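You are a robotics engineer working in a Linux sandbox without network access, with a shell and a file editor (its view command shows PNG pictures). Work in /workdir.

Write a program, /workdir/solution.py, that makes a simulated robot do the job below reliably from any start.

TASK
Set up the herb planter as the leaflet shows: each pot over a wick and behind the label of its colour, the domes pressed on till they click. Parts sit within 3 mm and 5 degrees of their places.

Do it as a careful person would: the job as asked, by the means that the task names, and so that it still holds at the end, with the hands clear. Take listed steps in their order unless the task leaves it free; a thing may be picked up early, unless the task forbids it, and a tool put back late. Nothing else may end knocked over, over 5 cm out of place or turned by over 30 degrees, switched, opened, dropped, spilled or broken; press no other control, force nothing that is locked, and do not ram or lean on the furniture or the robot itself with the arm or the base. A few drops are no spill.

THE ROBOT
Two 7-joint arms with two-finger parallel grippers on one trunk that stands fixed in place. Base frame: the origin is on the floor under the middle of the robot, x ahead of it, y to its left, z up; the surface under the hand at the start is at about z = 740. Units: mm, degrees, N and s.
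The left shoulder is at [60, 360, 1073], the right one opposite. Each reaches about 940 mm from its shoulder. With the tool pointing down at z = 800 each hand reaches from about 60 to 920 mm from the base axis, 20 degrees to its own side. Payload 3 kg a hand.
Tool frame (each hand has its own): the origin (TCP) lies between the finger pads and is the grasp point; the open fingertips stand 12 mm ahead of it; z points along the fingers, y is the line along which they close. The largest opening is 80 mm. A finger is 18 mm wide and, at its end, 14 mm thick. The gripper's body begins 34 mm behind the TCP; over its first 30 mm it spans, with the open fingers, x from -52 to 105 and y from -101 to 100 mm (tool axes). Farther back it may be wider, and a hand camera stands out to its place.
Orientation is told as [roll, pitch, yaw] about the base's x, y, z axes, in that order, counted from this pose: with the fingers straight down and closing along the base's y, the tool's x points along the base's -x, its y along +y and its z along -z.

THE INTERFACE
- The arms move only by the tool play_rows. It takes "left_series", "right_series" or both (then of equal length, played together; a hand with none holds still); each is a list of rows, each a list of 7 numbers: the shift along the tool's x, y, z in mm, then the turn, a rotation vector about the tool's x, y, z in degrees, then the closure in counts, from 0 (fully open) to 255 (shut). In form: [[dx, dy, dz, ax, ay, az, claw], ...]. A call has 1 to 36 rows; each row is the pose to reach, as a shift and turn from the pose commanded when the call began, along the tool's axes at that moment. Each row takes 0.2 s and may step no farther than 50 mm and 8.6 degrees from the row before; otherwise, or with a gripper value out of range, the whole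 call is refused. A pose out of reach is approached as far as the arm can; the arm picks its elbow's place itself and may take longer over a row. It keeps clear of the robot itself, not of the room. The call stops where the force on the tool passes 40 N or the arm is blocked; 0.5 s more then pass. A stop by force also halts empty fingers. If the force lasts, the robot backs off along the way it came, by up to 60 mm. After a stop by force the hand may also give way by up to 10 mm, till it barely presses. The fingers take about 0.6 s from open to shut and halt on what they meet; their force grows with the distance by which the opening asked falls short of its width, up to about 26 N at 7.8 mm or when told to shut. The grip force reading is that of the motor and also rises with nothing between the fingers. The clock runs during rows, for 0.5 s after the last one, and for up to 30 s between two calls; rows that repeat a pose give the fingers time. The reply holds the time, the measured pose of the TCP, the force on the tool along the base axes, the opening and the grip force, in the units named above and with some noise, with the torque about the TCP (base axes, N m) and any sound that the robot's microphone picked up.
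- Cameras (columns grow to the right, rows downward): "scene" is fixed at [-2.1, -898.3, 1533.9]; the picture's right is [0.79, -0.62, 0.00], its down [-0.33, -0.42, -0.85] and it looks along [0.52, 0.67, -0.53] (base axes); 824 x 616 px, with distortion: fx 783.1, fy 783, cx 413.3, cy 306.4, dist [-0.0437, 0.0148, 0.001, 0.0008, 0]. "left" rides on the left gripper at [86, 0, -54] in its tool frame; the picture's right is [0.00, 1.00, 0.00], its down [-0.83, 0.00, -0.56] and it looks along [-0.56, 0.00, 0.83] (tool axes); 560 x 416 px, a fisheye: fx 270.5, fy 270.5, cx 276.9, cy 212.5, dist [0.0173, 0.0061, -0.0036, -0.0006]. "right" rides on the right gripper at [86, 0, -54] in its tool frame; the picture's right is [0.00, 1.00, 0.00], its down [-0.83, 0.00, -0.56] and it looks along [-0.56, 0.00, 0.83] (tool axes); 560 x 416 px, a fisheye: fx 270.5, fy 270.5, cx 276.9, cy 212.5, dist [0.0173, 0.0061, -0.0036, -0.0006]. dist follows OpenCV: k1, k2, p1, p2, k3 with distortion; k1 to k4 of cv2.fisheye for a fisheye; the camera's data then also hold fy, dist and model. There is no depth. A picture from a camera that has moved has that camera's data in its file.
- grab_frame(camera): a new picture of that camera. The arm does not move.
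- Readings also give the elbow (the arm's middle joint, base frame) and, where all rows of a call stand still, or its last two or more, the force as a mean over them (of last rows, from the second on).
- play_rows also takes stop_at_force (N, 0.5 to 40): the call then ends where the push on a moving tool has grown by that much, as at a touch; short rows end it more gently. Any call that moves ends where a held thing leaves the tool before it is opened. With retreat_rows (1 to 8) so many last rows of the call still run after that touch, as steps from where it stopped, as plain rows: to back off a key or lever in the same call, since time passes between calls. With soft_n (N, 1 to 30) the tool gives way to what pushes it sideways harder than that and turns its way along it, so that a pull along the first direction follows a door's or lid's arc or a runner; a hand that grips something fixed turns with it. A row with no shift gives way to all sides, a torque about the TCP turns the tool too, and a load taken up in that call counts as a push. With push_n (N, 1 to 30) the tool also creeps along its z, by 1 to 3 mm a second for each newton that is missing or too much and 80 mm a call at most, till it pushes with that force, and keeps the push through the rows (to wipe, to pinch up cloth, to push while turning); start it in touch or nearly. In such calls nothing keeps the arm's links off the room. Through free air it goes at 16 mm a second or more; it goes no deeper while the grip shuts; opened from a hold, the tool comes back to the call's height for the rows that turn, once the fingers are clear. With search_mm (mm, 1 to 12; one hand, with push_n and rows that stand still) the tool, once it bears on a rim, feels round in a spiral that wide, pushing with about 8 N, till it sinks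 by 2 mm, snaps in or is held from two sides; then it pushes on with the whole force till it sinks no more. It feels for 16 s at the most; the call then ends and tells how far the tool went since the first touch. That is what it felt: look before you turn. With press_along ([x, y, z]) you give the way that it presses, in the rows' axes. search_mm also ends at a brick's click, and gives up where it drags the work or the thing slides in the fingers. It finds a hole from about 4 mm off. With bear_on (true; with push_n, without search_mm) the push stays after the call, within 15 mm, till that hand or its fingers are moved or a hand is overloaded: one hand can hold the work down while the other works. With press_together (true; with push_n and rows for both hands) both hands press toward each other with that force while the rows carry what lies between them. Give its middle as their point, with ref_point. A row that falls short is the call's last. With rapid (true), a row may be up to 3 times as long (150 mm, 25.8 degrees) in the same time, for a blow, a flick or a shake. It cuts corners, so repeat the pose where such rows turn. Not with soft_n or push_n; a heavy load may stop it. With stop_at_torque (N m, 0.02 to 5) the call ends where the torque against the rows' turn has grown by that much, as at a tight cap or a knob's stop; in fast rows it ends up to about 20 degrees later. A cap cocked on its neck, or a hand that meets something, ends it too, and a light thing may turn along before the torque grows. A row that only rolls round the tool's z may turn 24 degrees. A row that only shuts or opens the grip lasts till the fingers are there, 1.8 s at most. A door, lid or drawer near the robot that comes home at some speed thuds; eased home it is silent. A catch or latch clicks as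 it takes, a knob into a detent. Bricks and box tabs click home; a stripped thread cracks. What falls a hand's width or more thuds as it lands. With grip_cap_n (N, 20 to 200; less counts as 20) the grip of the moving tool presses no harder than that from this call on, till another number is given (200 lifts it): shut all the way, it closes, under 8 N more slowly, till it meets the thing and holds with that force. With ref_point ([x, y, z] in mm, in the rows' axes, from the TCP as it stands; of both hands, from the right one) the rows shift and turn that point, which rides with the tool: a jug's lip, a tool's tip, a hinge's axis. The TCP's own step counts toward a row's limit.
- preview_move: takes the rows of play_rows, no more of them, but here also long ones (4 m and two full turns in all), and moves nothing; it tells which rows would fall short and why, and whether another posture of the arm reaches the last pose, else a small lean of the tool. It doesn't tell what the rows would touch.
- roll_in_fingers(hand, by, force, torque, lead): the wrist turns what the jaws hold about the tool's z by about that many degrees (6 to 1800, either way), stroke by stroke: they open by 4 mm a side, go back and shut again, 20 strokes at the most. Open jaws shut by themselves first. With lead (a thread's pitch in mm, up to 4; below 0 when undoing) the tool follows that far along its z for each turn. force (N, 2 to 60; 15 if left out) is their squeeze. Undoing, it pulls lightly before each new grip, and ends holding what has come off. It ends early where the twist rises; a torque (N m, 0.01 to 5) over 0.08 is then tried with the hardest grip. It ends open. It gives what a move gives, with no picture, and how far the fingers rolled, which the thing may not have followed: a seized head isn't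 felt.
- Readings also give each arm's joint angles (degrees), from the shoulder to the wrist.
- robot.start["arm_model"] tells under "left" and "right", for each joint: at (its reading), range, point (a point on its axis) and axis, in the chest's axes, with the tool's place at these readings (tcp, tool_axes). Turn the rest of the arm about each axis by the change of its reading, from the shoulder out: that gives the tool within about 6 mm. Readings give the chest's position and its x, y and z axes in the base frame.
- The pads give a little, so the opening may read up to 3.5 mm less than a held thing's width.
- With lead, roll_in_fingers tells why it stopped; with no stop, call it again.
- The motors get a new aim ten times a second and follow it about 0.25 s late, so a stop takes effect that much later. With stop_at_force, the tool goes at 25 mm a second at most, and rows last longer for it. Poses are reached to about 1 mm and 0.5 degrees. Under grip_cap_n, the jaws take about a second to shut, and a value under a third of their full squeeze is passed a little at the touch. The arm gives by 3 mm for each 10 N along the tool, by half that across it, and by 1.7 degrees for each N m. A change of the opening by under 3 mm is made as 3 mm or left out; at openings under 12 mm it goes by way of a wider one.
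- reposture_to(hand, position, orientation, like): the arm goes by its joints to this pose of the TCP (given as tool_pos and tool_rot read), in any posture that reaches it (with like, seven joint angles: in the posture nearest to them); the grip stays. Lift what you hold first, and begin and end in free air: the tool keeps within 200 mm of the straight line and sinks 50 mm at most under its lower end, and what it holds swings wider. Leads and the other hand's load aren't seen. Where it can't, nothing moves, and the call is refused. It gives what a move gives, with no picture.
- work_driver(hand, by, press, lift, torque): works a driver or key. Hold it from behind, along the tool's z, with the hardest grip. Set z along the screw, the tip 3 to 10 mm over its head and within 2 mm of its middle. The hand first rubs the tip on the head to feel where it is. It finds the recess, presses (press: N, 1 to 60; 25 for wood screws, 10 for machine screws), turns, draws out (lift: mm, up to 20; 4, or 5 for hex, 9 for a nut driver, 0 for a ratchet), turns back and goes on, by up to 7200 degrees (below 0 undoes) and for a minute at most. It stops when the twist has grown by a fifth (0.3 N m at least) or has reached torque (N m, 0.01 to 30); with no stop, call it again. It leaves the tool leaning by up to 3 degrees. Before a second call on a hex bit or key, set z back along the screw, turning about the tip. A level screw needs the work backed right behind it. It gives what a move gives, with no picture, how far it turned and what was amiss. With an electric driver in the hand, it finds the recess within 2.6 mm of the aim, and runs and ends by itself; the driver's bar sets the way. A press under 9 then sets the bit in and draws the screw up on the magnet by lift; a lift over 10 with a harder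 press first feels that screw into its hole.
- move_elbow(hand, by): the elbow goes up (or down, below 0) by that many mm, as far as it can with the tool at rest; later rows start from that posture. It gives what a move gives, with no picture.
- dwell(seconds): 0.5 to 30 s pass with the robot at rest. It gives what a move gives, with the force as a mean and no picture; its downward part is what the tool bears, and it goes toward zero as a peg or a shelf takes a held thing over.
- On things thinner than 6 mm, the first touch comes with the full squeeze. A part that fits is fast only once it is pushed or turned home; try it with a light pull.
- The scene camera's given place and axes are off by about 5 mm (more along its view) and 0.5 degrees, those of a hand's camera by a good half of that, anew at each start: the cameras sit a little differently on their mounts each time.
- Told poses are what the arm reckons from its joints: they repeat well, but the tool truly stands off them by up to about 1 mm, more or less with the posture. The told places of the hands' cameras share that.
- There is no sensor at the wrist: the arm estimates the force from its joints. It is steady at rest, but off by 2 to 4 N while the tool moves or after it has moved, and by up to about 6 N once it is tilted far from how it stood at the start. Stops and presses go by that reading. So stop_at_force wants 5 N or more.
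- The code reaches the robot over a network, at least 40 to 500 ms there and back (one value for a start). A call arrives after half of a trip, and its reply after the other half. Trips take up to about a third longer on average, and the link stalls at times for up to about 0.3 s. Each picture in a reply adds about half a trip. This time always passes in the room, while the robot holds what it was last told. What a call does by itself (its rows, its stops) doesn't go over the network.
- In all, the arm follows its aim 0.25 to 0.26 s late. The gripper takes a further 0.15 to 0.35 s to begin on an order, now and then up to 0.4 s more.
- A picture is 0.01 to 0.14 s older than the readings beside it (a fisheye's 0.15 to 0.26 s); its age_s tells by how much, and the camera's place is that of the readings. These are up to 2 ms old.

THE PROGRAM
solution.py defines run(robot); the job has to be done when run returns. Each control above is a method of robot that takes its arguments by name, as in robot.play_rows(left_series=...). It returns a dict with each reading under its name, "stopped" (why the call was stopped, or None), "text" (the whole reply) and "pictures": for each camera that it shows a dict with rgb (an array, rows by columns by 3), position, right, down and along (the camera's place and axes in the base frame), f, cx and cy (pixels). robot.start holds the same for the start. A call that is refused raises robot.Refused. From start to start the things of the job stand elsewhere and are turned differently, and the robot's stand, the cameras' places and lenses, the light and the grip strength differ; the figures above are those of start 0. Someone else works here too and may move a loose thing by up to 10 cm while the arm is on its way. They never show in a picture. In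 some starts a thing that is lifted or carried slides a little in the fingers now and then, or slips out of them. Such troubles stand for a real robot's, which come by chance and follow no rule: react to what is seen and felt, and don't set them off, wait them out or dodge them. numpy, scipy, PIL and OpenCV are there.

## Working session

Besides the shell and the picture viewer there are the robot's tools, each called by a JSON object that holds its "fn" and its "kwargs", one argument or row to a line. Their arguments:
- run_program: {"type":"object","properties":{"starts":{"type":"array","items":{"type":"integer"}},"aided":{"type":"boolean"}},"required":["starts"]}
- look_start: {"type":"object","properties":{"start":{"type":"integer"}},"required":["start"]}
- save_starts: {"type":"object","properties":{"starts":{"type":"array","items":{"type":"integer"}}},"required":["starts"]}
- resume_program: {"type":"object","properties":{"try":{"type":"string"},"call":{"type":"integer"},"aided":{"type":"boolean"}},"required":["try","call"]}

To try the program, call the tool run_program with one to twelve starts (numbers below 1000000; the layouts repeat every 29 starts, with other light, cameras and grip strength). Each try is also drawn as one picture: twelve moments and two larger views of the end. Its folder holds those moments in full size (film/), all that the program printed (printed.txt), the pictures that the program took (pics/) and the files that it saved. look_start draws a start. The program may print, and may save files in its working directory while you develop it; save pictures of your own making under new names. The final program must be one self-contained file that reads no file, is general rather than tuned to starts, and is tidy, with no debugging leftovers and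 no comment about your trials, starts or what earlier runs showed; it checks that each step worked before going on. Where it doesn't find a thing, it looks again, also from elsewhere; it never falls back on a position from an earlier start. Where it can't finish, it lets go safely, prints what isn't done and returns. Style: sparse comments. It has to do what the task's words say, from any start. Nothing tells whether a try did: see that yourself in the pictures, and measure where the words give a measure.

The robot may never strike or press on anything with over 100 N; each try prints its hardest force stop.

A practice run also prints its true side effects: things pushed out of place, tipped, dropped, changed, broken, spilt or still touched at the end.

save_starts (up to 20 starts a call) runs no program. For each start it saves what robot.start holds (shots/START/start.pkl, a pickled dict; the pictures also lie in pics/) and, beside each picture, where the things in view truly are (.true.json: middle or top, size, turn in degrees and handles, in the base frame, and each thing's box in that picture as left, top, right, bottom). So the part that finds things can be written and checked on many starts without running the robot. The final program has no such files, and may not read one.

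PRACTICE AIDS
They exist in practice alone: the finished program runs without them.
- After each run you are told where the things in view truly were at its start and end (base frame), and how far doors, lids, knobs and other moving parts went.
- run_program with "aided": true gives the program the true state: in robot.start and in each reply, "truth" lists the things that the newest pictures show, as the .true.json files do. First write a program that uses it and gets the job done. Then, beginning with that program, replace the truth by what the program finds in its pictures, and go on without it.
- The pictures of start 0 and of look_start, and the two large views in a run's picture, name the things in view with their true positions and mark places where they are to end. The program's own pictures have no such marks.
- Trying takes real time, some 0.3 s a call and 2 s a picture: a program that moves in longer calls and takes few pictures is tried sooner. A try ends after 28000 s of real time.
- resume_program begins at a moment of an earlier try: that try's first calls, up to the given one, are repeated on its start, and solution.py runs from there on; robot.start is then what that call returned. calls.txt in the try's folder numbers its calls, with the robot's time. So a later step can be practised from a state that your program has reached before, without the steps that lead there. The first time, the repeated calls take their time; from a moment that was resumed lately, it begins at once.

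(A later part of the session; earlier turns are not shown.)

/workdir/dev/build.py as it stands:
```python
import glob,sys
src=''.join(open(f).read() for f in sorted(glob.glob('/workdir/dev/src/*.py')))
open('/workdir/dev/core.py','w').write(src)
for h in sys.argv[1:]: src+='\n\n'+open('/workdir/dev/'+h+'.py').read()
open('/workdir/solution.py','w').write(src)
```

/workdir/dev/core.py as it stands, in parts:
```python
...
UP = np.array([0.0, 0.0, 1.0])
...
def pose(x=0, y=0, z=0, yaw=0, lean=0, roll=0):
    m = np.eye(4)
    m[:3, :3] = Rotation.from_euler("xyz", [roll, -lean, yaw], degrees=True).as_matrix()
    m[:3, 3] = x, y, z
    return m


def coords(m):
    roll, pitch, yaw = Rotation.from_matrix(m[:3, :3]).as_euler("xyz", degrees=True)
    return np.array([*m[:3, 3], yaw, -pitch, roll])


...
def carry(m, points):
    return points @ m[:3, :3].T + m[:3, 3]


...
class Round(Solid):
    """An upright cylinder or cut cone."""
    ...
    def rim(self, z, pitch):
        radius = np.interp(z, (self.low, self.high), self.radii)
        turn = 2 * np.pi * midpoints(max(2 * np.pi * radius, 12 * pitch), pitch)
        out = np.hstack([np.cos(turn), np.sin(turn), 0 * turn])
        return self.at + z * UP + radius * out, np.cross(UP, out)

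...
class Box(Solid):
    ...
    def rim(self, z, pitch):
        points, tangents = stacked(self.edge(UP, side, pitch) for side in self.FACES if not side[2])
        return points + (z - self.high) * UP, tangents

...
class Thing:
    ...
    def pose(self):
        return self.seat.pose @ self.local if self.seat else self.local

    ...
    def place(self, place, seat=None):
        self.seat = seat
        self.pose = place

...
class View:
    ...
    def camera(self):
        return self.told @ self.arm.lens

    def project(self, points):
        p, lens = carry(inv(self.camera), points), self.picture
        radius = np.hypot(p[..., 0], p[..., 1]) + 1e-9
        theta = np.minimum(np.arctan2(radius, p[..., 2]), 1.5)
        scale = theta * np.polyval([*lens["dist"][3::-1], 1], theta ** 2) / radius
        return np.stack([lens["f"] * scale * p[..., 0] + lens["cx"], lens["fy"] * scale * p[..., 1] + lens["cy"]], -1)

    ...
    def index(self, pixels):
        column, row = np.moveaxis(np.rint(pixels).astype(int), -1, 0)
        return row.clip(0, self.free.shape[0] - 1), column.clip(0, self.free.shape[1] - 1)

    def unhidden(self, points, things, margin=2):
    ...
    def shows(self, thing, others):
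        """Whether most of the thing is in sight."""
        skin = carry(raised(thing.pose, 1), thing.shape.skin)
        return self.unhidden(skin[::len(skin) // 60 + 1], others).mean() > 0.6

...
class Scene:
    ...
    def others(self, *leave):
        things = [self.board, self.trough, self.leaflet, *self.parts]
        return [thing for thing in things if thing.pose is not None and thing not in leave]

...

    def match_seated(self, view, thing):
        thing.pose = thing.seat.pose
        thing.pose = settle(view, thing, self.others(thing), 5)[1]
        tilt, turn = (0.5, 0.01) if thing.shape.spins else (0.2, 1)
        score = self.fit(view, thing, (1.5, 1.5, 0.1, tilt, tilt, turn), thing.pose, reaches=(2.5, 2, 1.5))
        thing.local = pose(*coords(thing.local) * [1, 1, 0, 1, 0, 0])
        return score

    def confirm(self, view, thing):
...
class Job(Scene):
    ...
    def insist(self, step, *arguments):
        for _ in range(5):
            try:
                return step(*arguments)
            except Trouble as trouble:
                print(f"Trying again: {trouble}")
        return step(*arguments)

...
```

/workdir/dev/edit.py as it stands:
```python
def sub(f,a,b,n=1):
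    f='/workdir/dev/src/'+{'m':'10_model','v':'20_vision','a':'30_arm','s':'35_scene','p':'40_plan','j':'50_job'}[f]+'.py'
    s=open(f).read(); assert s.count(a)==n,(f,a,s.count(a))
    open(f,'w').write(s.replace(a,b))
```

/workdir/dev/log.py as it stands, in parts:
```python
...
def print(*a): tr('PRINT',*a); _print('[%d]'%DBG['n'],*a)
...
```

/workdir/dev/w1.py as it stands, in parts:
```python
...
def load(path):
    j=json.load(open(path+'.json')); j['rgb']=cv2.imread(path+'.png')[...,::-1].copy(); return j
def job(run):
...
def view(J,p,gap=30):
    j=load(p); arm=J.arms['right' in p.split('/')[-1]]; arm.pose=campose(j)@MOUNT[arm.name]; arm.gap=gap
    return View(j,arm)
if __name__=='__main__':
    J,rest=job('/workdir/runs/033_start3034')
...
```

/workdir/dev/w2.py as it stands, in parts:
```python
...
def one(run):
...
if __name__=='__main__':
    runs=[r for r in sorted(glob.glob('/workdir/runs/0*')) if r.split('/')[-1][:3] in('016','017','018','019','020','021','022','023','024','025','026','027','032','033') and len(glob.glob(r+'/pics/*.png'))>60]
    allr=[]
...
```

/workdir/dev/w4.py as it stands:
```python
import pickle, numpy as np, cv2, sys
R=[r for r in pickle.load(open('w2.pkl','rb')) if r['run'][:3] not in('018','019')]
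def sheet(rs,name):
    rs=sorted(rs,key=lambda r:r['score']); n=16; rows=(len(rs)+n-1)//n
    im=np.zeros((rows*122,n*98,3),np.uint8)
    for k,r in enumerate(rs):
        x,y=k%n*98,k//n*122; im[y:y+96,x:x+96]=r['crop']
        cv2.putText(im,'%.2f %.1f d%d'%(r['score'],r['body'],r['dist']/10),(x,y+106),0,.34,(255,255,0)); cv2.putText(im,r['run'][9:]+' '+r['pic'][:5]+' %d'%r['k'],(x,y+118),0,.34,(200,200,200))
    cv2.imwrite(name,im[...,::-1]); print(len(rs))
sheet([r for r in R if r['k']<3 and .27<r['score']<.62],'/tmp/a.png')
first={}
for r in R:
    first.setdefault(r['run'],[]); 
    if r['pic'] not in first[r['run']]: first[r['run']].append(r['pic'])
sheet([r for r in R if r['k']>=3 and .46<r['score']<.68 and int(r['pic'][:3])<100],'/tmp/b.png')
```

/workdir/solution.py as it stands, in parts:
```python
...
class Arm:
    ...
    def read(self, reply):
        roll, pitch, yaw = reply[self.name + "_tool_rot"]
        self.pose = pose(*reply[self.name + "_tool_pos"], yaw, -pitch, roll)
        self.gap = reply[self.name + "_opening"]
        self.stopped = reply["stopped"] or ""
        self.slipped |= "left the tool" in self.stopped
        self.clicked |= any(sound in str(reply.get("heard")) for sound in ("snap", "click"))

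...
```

View /tmp/a.png

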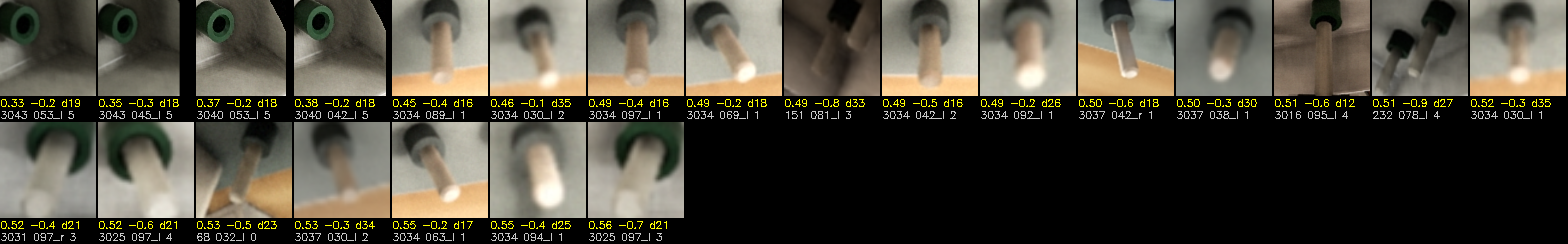

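```bash
cd /workdir/dev; cat edit.py; cat log.py | head -50; grep -h -i "confirm" ../runs/01[3-6]*/printed.txt ../runs/032*/printed.txt | head -8
```

```text
def sub(f,a,b,n=1):
    f='/workdir/dev/src/'+{'m':'10_model','v':'20_vision','a':'30_arm','s':'35_scene','p':'40_plan','j':'50_job'}[f]+'.py'
    s=open(f).read(); assert s.count(a)==n,(f,a,s.count(a))
    open(f,'w').write(s.replace(a,b))
import pickle,time,sys,traceback
import warnings; warnings.simplefilter('ignore')
np.set_printoptions(precision=1,suppress=True,linewidth=220)
DBG={'views':[],'n':0,'t':0,'truth':None,'trace':[],'low':[]}
def tr(*a): DBG['trace'].append('%3d %5.0f '%(DBG['n'],DBG['t'])+' '.join(str(x) for x in a))
class Spy:
    def __init__(s,r): s.r=r; s.start=r.start; s.Refused=r.Refused; DBG['truth']=r.start.get('truth')
    def __getattr__(s,n):
        def f(**k):
            x=getattr(s.r,n)(**k); DBG['n']+=1; DBG['t']=x.get('t',DBG['t']); DBG['last']=x
            if n=='grab_frame': DBG['truth']=x.get('truth')
            return x
        return f
_play=Arm.play
def play(self,path,touch=None):
    ok=_play(self,path,touch); c=sys._getframe(1); c=c.f_back if c.f_code.co_name in('go','set_opening') else c; x=DBG['last']
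    tr('   ',self.name[0],c.f_code.co_name,len(path),coords(path[-1]),'miss',(self.pose-path[-1])[:3,3],'gap',self.gap,'F',np.array(x[self.name+'_ft_force']),'q',np.int32(x[self.name+'_joint angles']),'OK' if ok else 'STOP '+self.stopped[:60],x.get('heard') or '')
    return ok
Arm.play=play
_look=Scene.look
def look(self,arm):
    v=_look(self,arm); f=sys._getframe(1); tag=f.f_code.co_name+'<'+f.f_back.f_code.co_name
    A=self.holders+self.seats
    st=[(t.kind,t.colour,None if t.pose is None else t.pose.copy(),None if t.seat is None else A.index(t.seat) if t.seat in A else -1) for t in [self.board,self.trough,self.leaflet]+self.parts]
    p=dict(v.picture); p['rgb']=cv2.imencode('.png',p['rgb'])[1]
    part=f.f_locals.get('part'); seat=f.f_back.f_locals.get('seat')
    DBG['views'].append(dict(tag=tag,n=DBG['n'],arm=arm.name,pic=p,pose=arm.pose,gap=arm.gap,truth=DBG['truth'],state=st,lens=arm.lens,balance=arm.balance,load=self.parts.index(arm.load) if arm.load else None,hold=arm.hold,part=self.parts.index(part) if part in self.parts else None,seat=A.index(seat) if seat in A else None,fits=[]))
    tr('LOOK',len(DBG['views'])-1,tag,arm.name)
    return v
Scene.look=look
def terr(thing):
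    if not DBG['truth']: return None
    c=[t for t in map(truth_thing,DBG['truth']) if t and t.kind==thing.kind and t.colour==thing.colour]
    return min((thing.middle-t.middle for t in c),key=norm) if c else None
def wrap(name,who):
    f=getattr(Scene,name)
    def g(self,*a,**k):
        t=who(self,*a); b=t.pose; DBG['sc']=[]; r=f(self,*a,**k); sc=DBG['sc']; DBG['sc']=[]
        if t.pose is None: tr('      ',name,t,r,'max %.2f'%max(sc,default=0)); return r
        s=max(sc,default=0) if 'spot' in name or name=='check_hold' or name=='confirm' and not t.seat else (sc or [0])[-1]; e=terr(t)
        tr('      ',name,t,r,'%.2f'%s,'moved',None if b is None else (t.pose-b)[:3,3],'at',coords(t.pose),'err',e,t.seat or '')
        if DBG['views']: DBG['views'][-1]['fits'].append((name,t.kind,t.colour,bool(t.seat),r,s,b,t.pose,e))
        return r
    setattr(Scene,name,g)
_adj=adjust
def adjust(*a,**k):
    s=_adj(*a,**k); DBG.setdefault('sc',[]).append(s); return s
for n,w in (('confirm',lambda s,v,t:t),('spot',lambda s,v,t:t),('spot_fallen',lambda s,v,t:t),('spot_trough',lambda s,v:s.trough),('spot_leaflet',lambda s,v:s.leaflet),('calibrate',lambda s,a,v:s.trough),('check_hold',lambda s,v,m:v.arm.load),('sight_seat',lambda s,v,t:t.base)): wrap(n,w)
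_pick=Job.pick
def pick(self,part,plan):
```

```bash
cd /workdir/dev; tail -15 log.py; ls ../runs/032_start232 | head; python3 - <<'E'
import glob,re,collections
D=collections.defaultdict(list)
for f in sorted(glob.glob('/workdir/runs/0*/trace.txt')):
    run=f.split('/')[-2]
    if run[:3] in('018','019') or int(run[:3])<12: continue
    for l in open(f):
        m=re.search(r'(confirm|sight_seat) (?:\w+ )?(wick|pot|dome|label|float|deck|trough) (True|False) ([\d.]+) ',l)
        if m: D[m[1],m[2]].append((float(m[4]),m[3],run))
for k,v in sorted(D.items()):
    v.sort(); t=[x for x in v if x[1]=='True']
    print(k,len(v),'false',[(x[0],x[2][9:]) for x in v if x[1]=='False'][-8:],'lowest true',[(x[0],x[2][9:]) for x in t[:7]],'median',t[len(t)//2][0])
E
```

```text
_press=Job.press
def press(self,arm,home,seat):
    r=_press(self,arm,home,seat); tr('PRESS',arm.load,seat,r,'short %.1f'%(arm.pose[2,3]-home[2,3]))
    DBG['pf']=DBG.get('pf','')+(arm.load.kind[0].upper() if r else '-')
    return r
Job.press=press
_print=print
def print(*a): tr('PRINT',*a); _print('[%d]'%DBG['n'],*a)
def run(robot):
    t0=time.process_time()
    try: Job(Spy(robot)).run()
    except Exception: _print(traceback.format_exc()[-900:])
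    finally:
        _print(DBG.get('pf'),'calls',DBG['n'],'views',len(DBG['views']),'t',DBG['t'],'cpu %.0f'%(time.process_time()-t0))
        pickle.dump(DBG['views'],open('views.pkl','wb')); open('trace.txt','w').write('\n'.join(DBG['trace']))
calls.txt
film
film.png
pics
printed.txt
solution.py
trace.txt
views.pkl
('confirm', 'deck') 111 false [(0.27, '47'), (0.41, '36'), (0.53, '44'), (0.55, '44'), (0.62, '45'), (0.88, '46'), (0.89, '46'), (0.89, '46')] lowest true [(0.55, '45'), (0.76, '41'), (0.77, '41'), (0.79, '31'), (0.79, '60'), (0.79, '68'), (0.8, '68')] median 0.89
('confirm', 'dome') 300 false [(0.06, '45'), (0.08, '68'), (0.1, '60')] lowest true [(0.36, '68'), (0.4, '45'), (0.45, '48'), (0.46, '122'), (0.47, '31'), (0.49, '151'), (0.49, '68')] median 0.7
('confirm', 'float') 149 false [(0.0, '31'), (0.0, '47'), (0.0, '151'), (0.0, '48'), (0.0, '60'), (0.0, '236'), (0.0, '236'), (0.1, '41')] lowest true [(0.49, '31'), (0.55, '48'), (0.57, '151'), (0.57, '68'), (0.6, '122'), (0.61, '151'), (0.62, '31')] median 0.77
('confirm', 'label') 147 false [(0.0, '236')] lowest true [(0.59, '232'), (0.6, '48'), (0.6, '232'), (0.62, '31'), (0.62, '68'), (0.62, '232'), (0.63, '60')] median 0.82
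('confirm', 'pot') 359 false [(0.06, '40')] lowest true [(0.55, '236'), (0.65, '41'), (0.66, '60'), (0.68, '41'), (0.68, '60'), (0.69, '68'), (0.69, '240')] median 0.84
('confirm', 'wick') 116 false [] lowest true [(0.56, '236'), (0.57, '31'), (0.6, '48'), (0.61, '240'), (0.62, '68'), (0.63, '47'), (0.63, '151')] median 0.8
```

```bash
cd /workdir/dev; python3 - <<'E'
from edit import sub
sub('s','''    def match_seated(self, view, thing):
''','''    def plugs(self, view, wick):
        """Whether the mouth of the wick's seat is in close sight, and is not the dark hole of an empty one."""
        mouth = carry(wick.seat.pose, np.array([wick.seat.depth * UP]))
        floor = carry(wick.seat.pose, Round(20, 0, 1).rim(0, 4)[0])
        inside, around = (np.median(view.shade[view.index(view.project(points))]) for points in (mouth, floor))
        seen = norm(mouth - view.camera[:3, 3]) < 370 and view.unhidden(mouth + UP, self.others(wick))[0]
        return seen and inside > around - 0.9

    def match_seated(self, view, thing):
''')
sub('s','''        thing.local = pose(*coords(thing.local) * [1, 1, 0, 1, 0, 0])
        return score
''','''        thing.local = pose(*coords(thing.local) * [1, 1, 0, 1, 0, 0])
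        return score + 0.16 * (thing.kind == "wick" and self.plugs(view, thing))
''')
sub('j','for _ in range(5):\n            try:','for _ in range(7):\n            try:')
E
cd ..; python3 dev/build.py; cd dev; cp w2.pkl w2_old.pkl; sed -i "s/in('016','017','018','019','020','021','022','023','024','025','026','027','032','033')/in('016','017','020','032','033')/" w2.py; OMP_NUM_THREADS=1 timeout 570 python3 w2.py | wc -l
```

```text
22
```

```bash
cd /workdir/dev; cat > w5.py <<'E'
from w4 import *
R=[r for r in R if int(r['pic'][:3])<105]
sheet([r for r in R if .5<r['score']<.69],'/tmp/a.png')
E
python3 w5.py
```

```text
136
68
72
```

View /tmp/a.png

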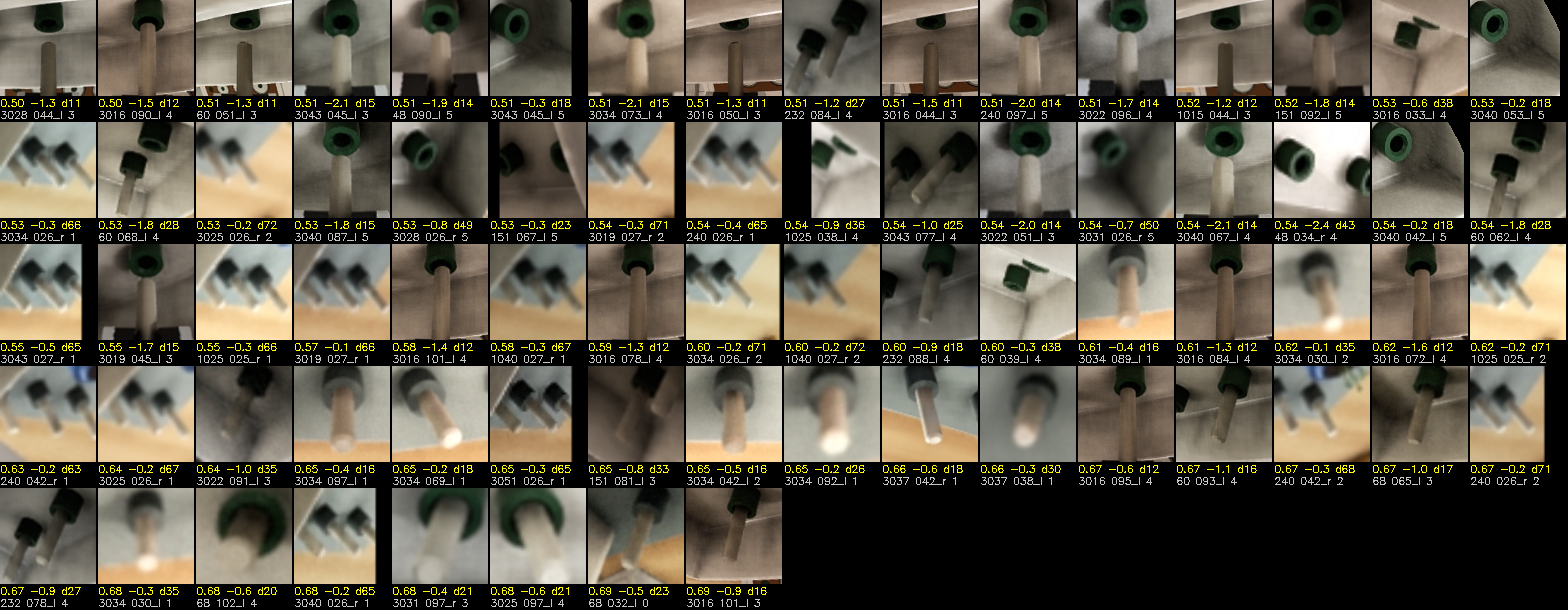

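```bash
cd /workdir; cp solution.py dev/solution_034.py; python3 -c "import ast;ast.parse(open('solution.py').read())"; awk 'length>120' solution.py | wc -l; wc -l solution.py; grep -n -i "truth\|pickle\|open(\|DBG\|@CHANCE" solution.py
```

```text
0
1467 solution.py
```

{"fn": "run_program", "kwargs": {
  "starts": [3047,3055,3058,3064,3074]
}}

```text
start 3047: the program ran to its end; ended at 644 s after 320 calls; force stops 0; side effects: none; picture: runs/034_start3047/film.png
truly, at the start (base frame, mm): wick stick middle [825.0, 160.0, 778.0], turned -90.0 degrees; wick stick middle [825.0, 222.0, 778.0], turned -90.0 degrees; wick stick middle [825.0, 284.0, 778.0], turned -90.0 degrees; oak deck middle [640.0, -45.0, 758.0], turned -90.0 degrees; orange herb pot middle [680.0, 275.0, 794.0], turned -90.0 degrees; blue herb pot middle [730.0, 175.0, 794.0], turned -90.0 degrees; yellow herb pot middle [630.0, 180.0, 794.0], turned -90.0 degrees; basil label middle [825.0, -317.0, 777.0], turned -90.0 degrees; thyme label middle [825.0, -389.0, 777.0], turned -90.0 degrees; parsley label middle [825.0, -245.0, 777.0], turned -90.0 degrees; level float middle [601.0, -489.0, 750.0], turned 46.0 degrees; clear dome middle [617.0, -275.0, 780.0], turned -141.0 degrees; clear dome middle [730.0, -265.0, 780.0], turned -90.0 degrees; clear dome middle [645.0, -375.0, 780.0], turned 41.0 degrees; herb planter board middle [720.0, -45.0, 758.0], turned -90.0 degrees; planter trough middle [790.0, -45.0, 781.0], turned -90.0 degrees
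truly, at the end (base frame, mm): oak deck middle [787.0, -46.0, 811.0], turned -90.0 degrees; orange herb pot middle [801.0, 49.0, 820.0], turned -109.0 degrees; blue herb pot middle [802.0, -27.0, 820.0], turned -100.0 degrees; yellow herb pot middle [802.0, -102.0, 820.0], turned -108.0 degrees; basil label middle [749.0, 49.0, 820.0], turned -90.0 degrees; thyme label middle [749.0, -27.0, 820.0], turned -89.0 degrees; parsley label middle [750.0, -101.0, 820.0], turned -90.0 degrees; level float middle [804.0, -163.0, 810.0], turned -119.0 degrees; clear dome middle [802.0, -102.0, 865.0], turned -129.0 degrees; clear dome middle [802.0, -27.0, 865.0], turned -70.0 degrees; clear dome middle [801.0, 49.0, 865.0], turned 81.0 degrees
The planter is set up.

start 3055: the program ran to its end; ended at 620 s after 351 calls; force stops 0; side effects: none; picture: runs/034_start3055/film.png
truly, at the start (base frame, mm): wick stick middle [825.0, 260.0, 778.0], turned -90.0 degrees; wick stick middle [825.0, 322.0, 778.0], turned -90.0 degrees; wick stick middle [825.0, 384.0, 778.0], turned -90.0 degrees; oak deck middle [602.0, 43.0, 758.0], turned 83.0 degrees; orange herb pot middle [680.0, 375.0, 794.0], turned -90.0 degrees; blue herb pot middle [730.0, 275.0, 794.0], turned -90.0 degrees; yellow herb pot middle [630.0, 280.0, 794.0], turned -90.0 degrees; basil label middle [825.0, -217.0, 777.0], turned -90.0 degrees; thyme label middle [825.0, -289.0, 777.0], turned -90.0 degrees; parsley label middle [825.0, -145.0, 777.0], turned -90.0 degrees; level float middle [785.0, -292.0, 792.0], turned 38.0 degrees; clear dome middle [640.0, -174.0, 780.0], turned -68.0 degrees; clear dome middle [748.0, -178.0, 780.0], turned 87.0 degrees; clear dome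 middle [615.0, -281.0, 780.0], turned -172.0 degrees; planter trough middle [790.0, 55.0, 781.0], turned -90.0 degrees; herb planter board middle [720.0, 55.0, 758.0], turned -90.0 degrees
truly, at the end (base frame, mm): oak deck middle [788.0, 54.0, 811.0], turned -90.0 degrees; orange herb pot middle [802.0, 148.0, 820.0], turned -110.0 degrees; blue herb pot middle [803.0, 73.0, 820.0], turned -107.0 degrees; yellow herb pot middle [802.0, -2.0, 820.0], turned -109.0 degrees; basil label middle [750.0, 149.0, 820.0], turned -89.0 degrees; thyme label middle [750.0, 74.0, 820.0], turned -89.0 degrees; parsley label middle [750.0, -2.0, 820.0], turned -88.0 degrees; level float middle [803.0, -62.0, 810.0], turned 59.0 degrees; clear dome middle [802.0, 148.0, 865.0], turned -51.0 degrees; clear dome middle [802.0, -2.0, 865.0], turned 98.0 degrees; clear dome middle [803.0, 73.0, 865.0], turned -144.0 degrees
Trying again: the dome slipped out of the fingers
The planter is set up.

start 3058: the program ran to its end; ended at 567 s after 325 calls; force stops 0; side effects: none; picture: runs/034_start3058/film.png
truly, at the start (base frame, mm): wick stick middle [825.0, 210.0, 778.0], turned -90.0 degrees; wick stick middle [825.0, 272.0, 778.0], turned -90.0 degrees; wick stick middle [825.0, 334.0, 778.0], turned -90.0 degrees; oak deck middle [640.0, 5.0, 758.0], turned -90.0 degrees; orange herb pot middle [680.0, 325.0, 794.0], turned -90.0 degrees; blue herb pot middle [710.0, 228.0, 794.0], turned -176.0 degrees; yellow herb pot middle [612.0, 232.0, 794.0], turned 76.0 degrees; basil label middle [825.0, -267.0, 777.0], turned -90.0 degrees; thyme label middle [825.0, -339.0, 777.0], turned -90.0 degrees; parsley label middle [825.0, -195.0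, 777.0], turned -90.0 degrees; level float middle [785.0, -356.0, 792.0], turned -137.0 degrees; clear dome middle [630.0, -215.0, 780.0], turned -90.0 degrees; clear dome middle [730.0, -215.0, 780.0], turned -90.0 degrees; clear dome middle [640.0, -297.0, 780.0], turned 134.0 degrees; herb planter board middle [720.0, 5.0, 758.0], turned -90.0 degrees
truly, at the end (base frame, mm): oak deck middle [791.0, 4.0, 811.0], turned -90.0 degrees; orange herb pot middle [805.0, 100.0, 820.0], turned -109.0 degrees; blue herb pot middle [805.0, 24.0, 820.0], turned 164.0 degrees; yellow herb pot middle [805.0, -52.0, 820.0], turned 56.0 degrees; basil label middle [752.0, 99.0, 820.0], turned -90.0 degrees; thyme label middle [753.0, 24.0, 820.0], turned -91.0 degrees; parsley label middle [753.0, -51.0, 820.0], turned -90.0 degrees; level float middle [807.0, -111.0, 810.0], turned -108.0 degrees; clear dome middle [805.0, 100.0, 865.0], turned -59.0 degrees; clear dome middle [805.0, -52.0, 865.0], turned -79.0 degrees; clear dome middle [805.0, 24.0, 865.0], turned 173.0 degrees
The planter is set up.

start 3064: the program ran to its end; ended at 701 s after 336 calls; force stops 0; side effects: none; picture: runs/034_start3064/film.png
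truly, at the start (base frame, mm): wick stick middle [675.0, 160.0, 778.0], turned -90.0 degrees; wick stick middle [675.0, 222.0, 778.0], turned -90.0 degrees; wick stick middle [675.0, 284.0, 778.0], turned -90.0 degrees; oak deck middle [490.0, -45.0, 758.0], turned -90.0 degrees; orange herb pot middle [530.0, 275.0, 794.0], turned -90.0 degrees; blue herb pot middle [580.0, 175.0, 794.0], turned -90.0 degrees; yellow herb pot middle [480.0, 180.0, 794.0], turned -90.0 degrees; basil label middle [675.0, -317.0, 777.0], turned -90.0 degrees; thyme label middle [675.0, -389.0, 777.0], turned -90.0 degrees; parsley label middle [675.0, -245.0, 777.0], turned -90.0 degrees; level float middle [761.0, -335.0, 750.0], turned -83.0 degrees; clear dome middle [500.0, -262.0, 780.0], turned 127.0 degrees; clear dome middle [580.0, -265.0, 780.0], turned -90.0 degrees; clear dome middle [503.0, -382.0, 780.0], turned 157.0 degrees; planter trough middle [640.0, -45.0, 781.0], turned -90.0 degrees; herb planter board middle [570.0, -45.0, 758.0], turned -90.0 degrees
truly, at the end (base frame, mm): oak deck middle [638.0, -44.0, 811.0], turned -90.0 degrees; orange herb pot middle [653.0, 51.0, 820.0], turned -111.0 degrees; blue herb pot middle [652.0, -25.0, 820.0], turned -110.0 degrees; yellow herb pot middle [653.0, -99.0, 820.0], turned -110.0 degrees; basil label middle [600.0, 51.0, 820.0], turned -90.0 degrees; thyme label middle [600.0, -24.0, 820.0], turned -90.0 degrees; parsley label middle [600.0, -99.0, 820.0], turned -90.0 degrees; level float middle [653.0, -160.0, 810.0], turned 4.0 degrees; clear dome middle [653.0, 51.0, 865.0], turned 148.0 degrees; clear dome middle [652.0, -25.0, 865.0], turned -70.0 degrees; clear dome middle [653.0, -99.0, 865.0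], turned -173.0 degrees
Trying again: the wick slipped out of the fingers
The planter is set up.

start 3074: the program ran to its end; ended at 509 s after 310 calls; force stops 0; side effects: none; picture: runs/034_start3074/film.png
truly, at the start (base frame, mm): wick stick middle [825.0, 160.0, 778.0], turned -90.0 degrees; wick stick middle [825.0, 222.0, 778.0], turned -90.0 degrees; wick stick middle [825.0, 284.0, 778.0], turned -90.0 degrees; oak deck middle [640.0, -45.0, 758.0], turned -90.0 degrees; orange herb pot middle [680.0, 275.0, 794.0], turned -90.0 degrees; blue herb pot middle [710.0, 168.0, 794.0], turned -25.0 degrees; yellow herb pot middle [630.0, 180.0, 794.0], turned -90.0 degrees; basil label middle [825.0, -317.0, 777.0], turned -90.0 degrees; thyme label middle [825.0, -389.0, 777.0], turned -90.0 degrees; parsley label middle [825.0, -245.0, 777.0], turned -90.0 degrees; level float middle [866.0, -383.0, 792.0], turned 76.0 degrees; clear dome middle [612.0, -261.0, 780.0], turned 82.0 degrees; clear dome middle [730.0, -265.0, 780.0], turned -90.0 degrees; clear dome middle [622.0, -353.0, 780.0], turned 74.0 degrees; herb planter board middle [720.0, -45.0, 758.0], turned -90.0 degrees; planter trough middle [790.0, -45.0, 781.0], turned -90.0 degrees
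truly, at the end (base frame, mm): oak deck middle [791.0, -46.0, 811.0], turned -90.0 degrees; orange herb pot middle [805.0, 49.0, 820.0], turned -110.0 degrees; blue herb pot middle [805.0, -26.0, 820.0], turned -35.0 degrees; yellow herb pot middle [805.0, -100.0, 820.0], turned -111.0 degrees; basil label middle [753.0, 50.0, 820.0], turned -90.0 degrees; thyme label middle [753.0, -26.0, 820.0], turned -90.0 degrees; parsley label middle [753.0, -101.0, 820.0], turned -90.0 degrees; level float middle [806.0, -161.0, 810.0], turned 136.0 degrees; clear dome middle [805.0, 49.0, 865.0], turned 112.0 degrees; clear dome middle [805.0, -100.0, 865.0], turned -80.0 degrees; clear dome middle [805.0, -26.0, 865.0], turned 94.0 degrees
Trying again: the float has moved
The planter is set up.
```

```bash
cd /workdir/dev; cat > w6.py <<'E'
from w1 import *
from multiprocessing import Pool
def one(run):
    J,rest=job(run); w=J.parts[0]; J.deck.place(None); best=(-1,None,None)
    t0=J.trough.pose.copy(); log=[]
    for p in rest[:70]:
        v=view(J,p); sc=[]
        for s in J.seats[:3]:
            w.place(s.pose,s); sc.append(J.match_seated(v,w) if v.shows(w,J.others(w)) else 0)
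        if min(sc)>best[0]: best=(min(sc),p,v.picture['rgb'])
    return run,best
if __name__=='__main__':
    runs=sorted(r for pat in sys.argv[1:] for r in glob.glob('/workdir/runs/'+pat))
    im=np.zeros(((len(runs)+2)//3*416,3*560,3),np.uint8)
    with Pool(2) as P:
        for k,(run,(s,p,rgb)) in enumerate(P.imap(one,runs)):
            print(p,'%.2f'%s); cv2.putText(rgb,p[14:],(5,20),0,.6,(255,255,0),2); im[k//3*416:k//3*416+416,k%3*560:k%3*560+560]=rgb
    cv2.imwrite('/tmp/a.png',im[...,::-1])
E
OMP_NUM_THREADS=1 python3 w6.py '034_*'
```

```text
/workdir/runs/034_start3047/pics/106_right 0.97
/workdir/runs/034_start3055/pics/094_left 0.97
/workdir/runs/034_start3058/pics/110_right 0.94
/workdir/runs/034_start3064/pics/116_left 1.06
/workdir/runs/034_start3074/pics/109_right 0.89
```

View /tmp/a.png

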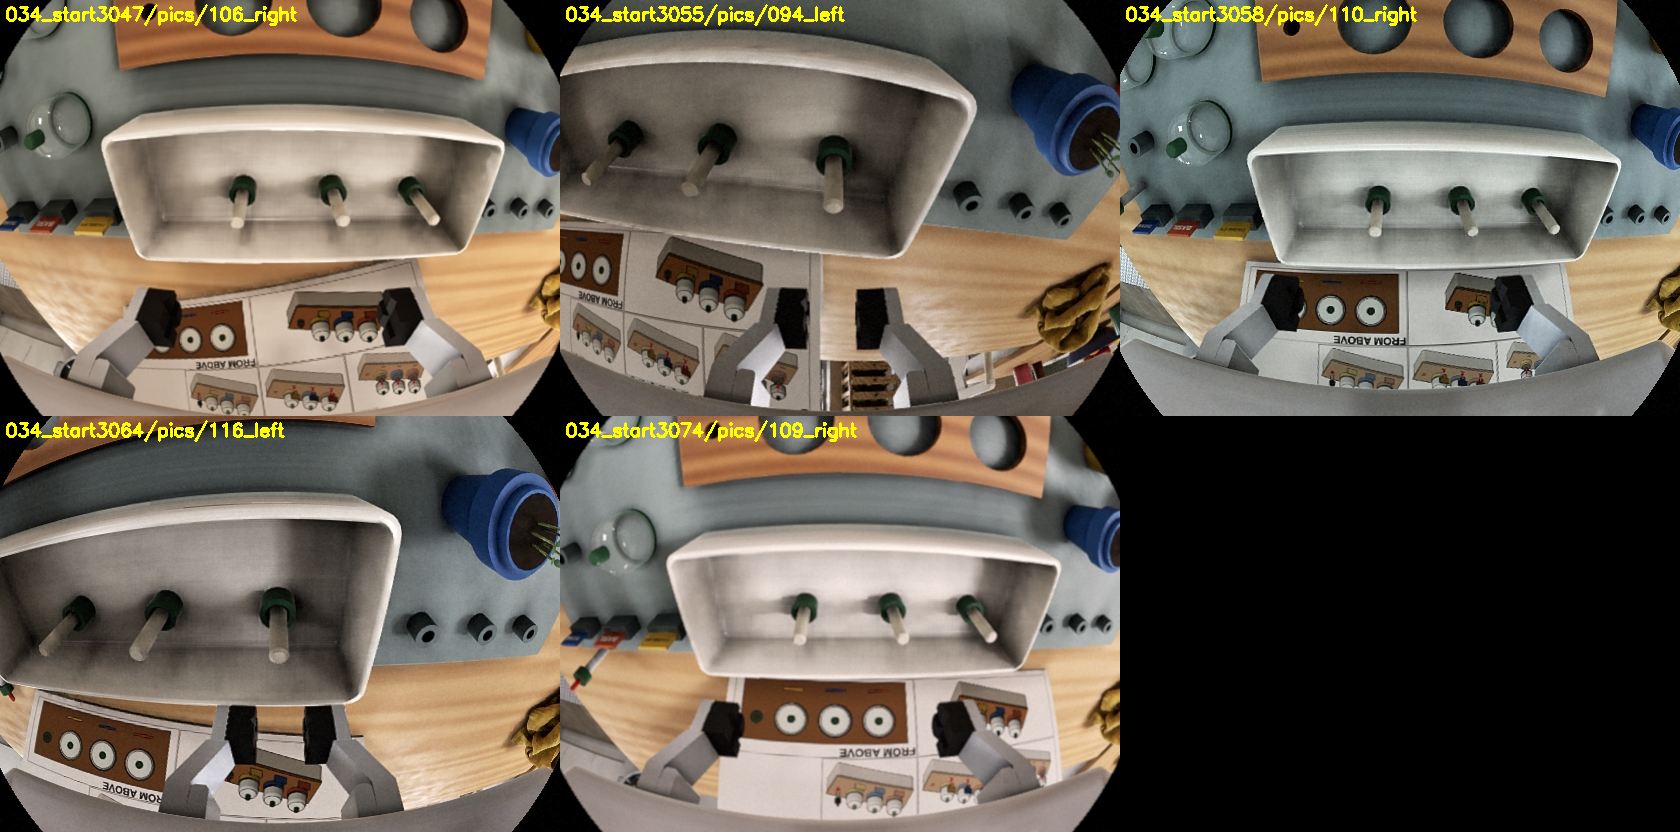

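View /workdir/runs/034_start3047/film.png

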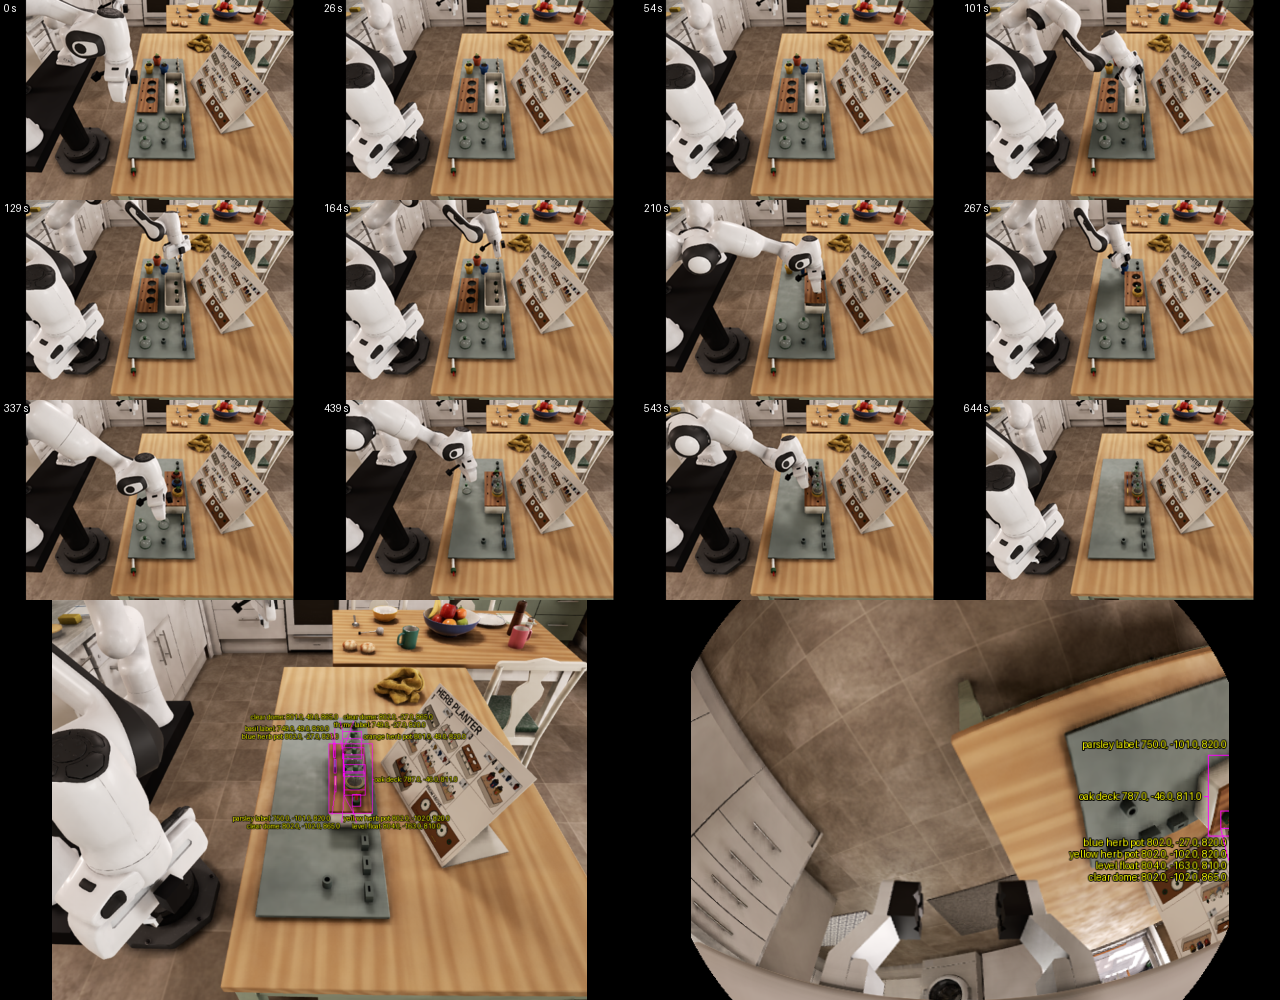

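```bash
cd /workdir; python3 - <<'E'
import glob,json,numpy as np
run='runs/034_start3047'
calls=[l.split() for l in open(run+'/calls.txt')]
g=[c for c in calls if c[-1]=='grab_frame']
pics=[p for p in sorted(glob.glob(run+'/pics/*.json')) if '000_' not in p]
print(len(g),len(pics))
for c,p in zip(g,pics):
    if int(c[0])>85: print(c[0],c[1],p.split('/')[-1][:-5],np.round(json.load(open(p))['position']).astype(int),end=' | ')
E
cat > solution.py <<'E'
def run(robot):
    pass
E
```

```text
98 98
87 195.2 110_right [560 -65 834] | 92 203.8 116_right [559 -66 874] | 94 206.9 118_right [708 -64 915] | 96 209.8 121_right [708 -64 884] | 102 219.1 127_right [708 -64 924] | 104 223.1 130_right [558 118 912] | 106 225.3 132_right [557 117 875] | 111 234.2 137_right [558 117 915] | 113 238.8 140_right [ 715 -134  965] | 115 241.6 142_right [ 715 -134  933] | 121 253.4 149_right [ 715 -135  939] | 124 261.8 152_left [644 221 910] | 126 264.1 154_left [645 223 867] | 131 272.4 160_left [646 223 907] | 133 276.4 162_left [728  36 964] | 135 279.4 164_left [728  38 925] | 141 291.2 171_left [728  37 936] | 143 295.4 173_left [595 321 911] | 145 297.6 175_left [596 322 867] | 150 305.9 181_left [594 323 907] | 152 309.8 183_left [740 124 964] | 154 312.9 185_left [740 124 926] | 160 324.8 192_left [739 125 937] | 163 337.1 196_right [ 632 -268  910] | 165 339.3 198_right [ 631 -268  867] | 170 348.0 203_right [ 632 -268  906] | 172 352.2 205_right [712 -61 985] | 174 355.4 208_right [711 -62 946] | 181 367.3 215_right [710 -62 993] | 183 374.0 217_right [ 522 -293  913] | 185 376.3 220_right [ 522 -294  875] | 190 385.2 225_right [ 523 -293  915] | 192 389.2 227_right [ 714 -134  987] | 194 392.2 229_right [ 712 -137  955] | 201 403.8 237_right [ 712 -136  995] | 203 411.4 239_right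 [ 555 -376  915] | 205 413.4 241_right [ 556 -377  891] | 210 421.8 247_right [ 558 -378  930] | 212 427.6 249_right [550 -55 901] | 214 430.1 251_right [550 -55 883] | 220 439.2 258_right [551 -55 915] | 223 449.1 261_left [539  35 910] | 225 451.2 263_left [541  37 867] | 230 459.7 268_left [542  37 906] | 232 463.3 271_left [708  84 985] | 234 466.4 273_left [709  82 947] | 241 478.7 280_left [709  82 994] | 244 486.4 283_right [ 723 -320  896] | 249 495.9 289_right [ 724 -321  886] | 251 501.8 291_right [651  48 946] | 253 505.2 293_right [650  47 903] | 259 515.6 300_right [649  47 940] | 261 520.3 302_right [ 724 -391  896] | 266 529.4 307_right [ 724 -390  886] | 268 534.9 309_right [649 -28 946] | 270 538.3 311_right [648 -29 904] | 276 549.2 318_right [649 -29 940] | 278 553.0 320_right [ 724 -248  896] | 283 562.4 325_right [ 725 -248  886] | 285 566.4 327_right [ 650 -104  946] | 287 569.7 329_right [ 650 -103  902] | 293 580.3 336_right [ 650 -103  940] | 295 585.9 338_right [ 595 -467  896] | 297 587.8 340_right [ 595 -467  873] | 302 596.3 345_right [ 594 -466  912] | 305 604.3 348_right [ 770 -253  952] | 307 609.5 351_right [ 769 -254  862] | 313 622.6 357_right [ 769 -253  917] | 316 631.3 360_left [ 624   36 1005] | 319 639.7 363_right [ 620 -121 1004] | 
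```

{"fn": "resume_program", "kwargs": {
  "try": "034_start3047",
  "call": 102
}}

```text
start 3047: the program ran to its end; ended at 219 s after 0 calls; force stops 0; side effects: none; picture: runs/035_start3047/film.png
truly, at the start (base frame, mm): wick stick middle [825.0, 160.0, 778.0], turned -90.0 degrees; wick stick middle [825.0, 222.0, 778.0], turned -90.0 degrees; wick stick middle [825.0, 284.0, 778.0], turned -90.0 degrees; oak deck middle [640.0, -45.0, 758.0], turned -90.0 degrees; orange herb pot middle [680.0, 275.0, 794.0], turned -90.0 degrees; blue herb pot middle [730.0, 175.0, 794.0], turned -90.0 degrees; yellow herb pot middle [630.0, 180.0, 794.0], turned -90.0 degrees; basil label middle [825.0, -317.0, 777.0], turned -90.0 degrees; thyme label middle [825.0, -389.0, 777.0], turned -90.0 degrees; parsley label middle [825.0, -245.0, 777.0], turned -90.0 degrees; level float middle [601.0, -489.0, 750.0], turned 46.0 degrees; clear dome middle [617.0, -275.0, 780.0], turned -141.0 degrees; clear dome middle [730.0, -265.0, 780.0], turned -90.0 degrees; clear dome middle [645.0, -375.0, 780.0], turned 41.0 degrees; herb planter board middle [720.0, -45.0, 758.0], turned -90.0 degrees; planter trough middle [790.0, -45.0, 781.0], turned -90.0 degrees
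truly, at the end (base frame, mm): wick stick middle [803.0, -25.0, 784.0], turned -67.0 degrees; wick stick middle [804.0, 50.0, 784.0], turned -110.0 degrees; wick stick middle [804.0, -100.0, 784.0], turned -90.0 degrees; oak deck middle [789.0, -45.0, 811.0], turned -90.0 degrees; orange herb pot middle [680.0, 275.0, 794.0], turned -90.0 degrees; blue herb pot middle [730.0, 175.0, 794.0], turned -90.0 degrees; yellow herb pot middle [630.0, 180.0, 794.0], turned -90.0 degrees; basil label middle [825.0, -317.0, 777.0], turned -90.0 degrees; thyme label middle [825.0, -389.0, 777.0], turned -90.0 degrees; parsley label middle [825.0, -245.0, 777.0], turned -90.0 degrees; level float middle [601.0, -489.0, 750.0], turned 46.0 degrees; clear dome middle [617.0, -275.0, 780.0], turned -141.0 degrees; clear dome middle [730.0, -265.0, 780.0], turned -90.0 degrees; clear dome middle [645.0, -375.0, 780.0], turned 41.0 degrees; planter trough middle [789.0, -45.0, 781.0], turned -90.0 degrees; herb planter board middle [720.0, -45.0, 758.0], turned -90.0 degrees
```

{"fn": "resume_program", "kwargs": {
  "try": "034_start3047",
  "call": 160
}}

```text
start 3047: the program ran to its end; ended at 325 s after 0 calls; force stops 0; side effects: none; picture: runs/036_start3047/film.png
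truly, at the start (base frame, mm): wick stick middle [825.0, 160.0, 778.0], turned -90.0 degrees; wick stick middle [825.0, 222.0, 778.0], turned -90.0 degrees; wick stick middle [825.0, 284.0, 778.0], turned -90.0 degrees; oak deck middle [640.0, -45.0, 758.0], turned -90.0 degrees; orange herb pot middle [680.0, 275.0, 794.0], turned -90.0 degrees; blue herb pot middle [730.0, 175.0, 794.0], turned -90.0 degrees; yellow herb pot middle [630.0, 180.0, 794.0], turned -90.0 degrees; basil label middle [825.0, -317.0, 777.0], turned -90.0 degrees; thyme label middle [825.0, -389.0, 777.0], turned -90.0 degrees; parsley label middle [825.0, -245.0, 777.0], turned -90.0 degrees; level float middle [601.0, -489.0, 750.0], turned 46.0 degrees; clear dome middle [617.0, -275.0, 780.0], turned -141.0 degrees; clear dome middle [730.0, -265.0, 780.0], turned -90.0 degrees; clear dome middle [645.0, -375.0, 780.0], turned 41.0 degrees; herb planter board middle [720.0, -45.0, 758.0], turned -90.0 degrees; planter trough middle [790.0, -45.0, 781.0], turned -90.0 degrees
truly, at the end (base frame, mm): oak deck middle [789.0, -45.0, 811.0], turned -90.0 degrees; orange herb pot middle [803.0, 51.0, 820.0], turned -109.0 degrees; blue herb pot middle [804.0, -25.0, 820.0], turned -99.0 degrees; yellow herb pot middle [804.0, -100.0, 820.0], turned -109.0 degrees; basil label middle [825.0, -317.0, 777.0], turned -90.0 degrees; thyme label middle [825.0, -389.0, 777.0], turned -90.0 degrees; parsley label middle [825.0, -245.0, 777.0], turned -90.0 degrees; level float middle [601.0, -489.0, 750.0], turned 46.0 degrees; clear dome middle [617.0, -275.0, 780.0], turned -141.0 degrees; clear dome middle [730.0, -265.0, 780.0], turned -90.0 degrees; clear dome middle [645.0, -375.0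, 780.0], turned 41.0 degrees; planter trough middle [789.0, -45.0, 781.0], turned -90.0 degrees; herb planter board middle [720.0, -45.0, 758.0], turned -90.0 degrees; herb planter leaflet middle [1050.0, -82.0, 873.0], turned -75.0 degrees
```

{"fn": "resume_program", "kwargs": {
  "try": "034_start3047",
  "call": 201
}}

```text
start 3047: the program ran to its end; ended at 404 s after 0 calls; force stops 0; side effects: none; picture: runs/037_start3047/film.png
truly, at the start (base frame, mm): wick stick middle [825.0, 160.0, 778.0], turned -90.0 degrees; wick stick middle [825.0, 222.0, 778.0], turned -90.0 degrees; wick stick middle [825.0, 284.0, 778.0], turned -90.0 degrees; oak deck middle [640.0, -45.0, 758.0], turned -90.0 degrees; orange herb pot middle [680.0, 275.0, 794.0], turned -90.0 degrees; blue herb pot middle [730.0, 175.0, 794.0], turned -90.0 degrees; yellow herb pot middle [630.0, 180.0, 794.0], turned -90.0 degrees; basil label middle [825.0, -317.0, 777.0], turned -90.0 degrees; thyme label middle [825.0, -389.0, 777.0], turned -90.0 degrees; parsley label middle [825.0, -245.0, 777.0], turned -90.0 degrees; level float middle [601.0, -489.0, 750.0], turned 46.0 degrees; clear dome middle [617.0, -275.0, 780.0], turned -141.0 degrees; clear dome middle [730.0, -265.0, 780.0], turned -90.0 degrees; clear dome middle [645.0, -375.0, 780.0], turned 41.0 degrees; herb planter board middle [720.0, -45.0, 758.0], turned -90.0 degrees; planter trough middle [790.0, -45.0, 781.0], turned -90.0 degrees
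truly, at the end (base frame, mm): oak deck middle [788.0, -46.0, 811.0], turned -90.0 degrees; orange herb pot middle [802.0, 50.0, 820.0], turned -109.0 degrees; blue herb pot middle [803.0, -27.0, 820.0], turned -100.0 degrees; yellow herb pot middle [802.0, -101.0, 820.0], turned -108.0 degrees; basil label middle [825.0, -317.0, 777.0], turned -90.0 degrees; thyme label middle [825.0, -389.0, 777.0], turned -90.0 degrees; parsley label middle [825.0, -245.0, 777.0], turned -90.0 degrees; level float middle [601.0, -489.0, 750.0], turned 46.0 degrees; clear dome middle [802.0, -101.0, 865.0], turned -129.0 degrees; clear dome middle [803.0, -27.0, 865.0], turned -70.0 degrees; clear dome middle [645.0, -375.0, 780.0], turned 41.0 degrees; planter trough middle [789.0, -45.0, 781.0], turned -90.0 degrees; herb planter board middle [720.0, -45.0, 758.0], turned -90.0 degrees; herb planter leaflet middle [1050.0, -82.0, 873.0], turned -75.0 degrees
```

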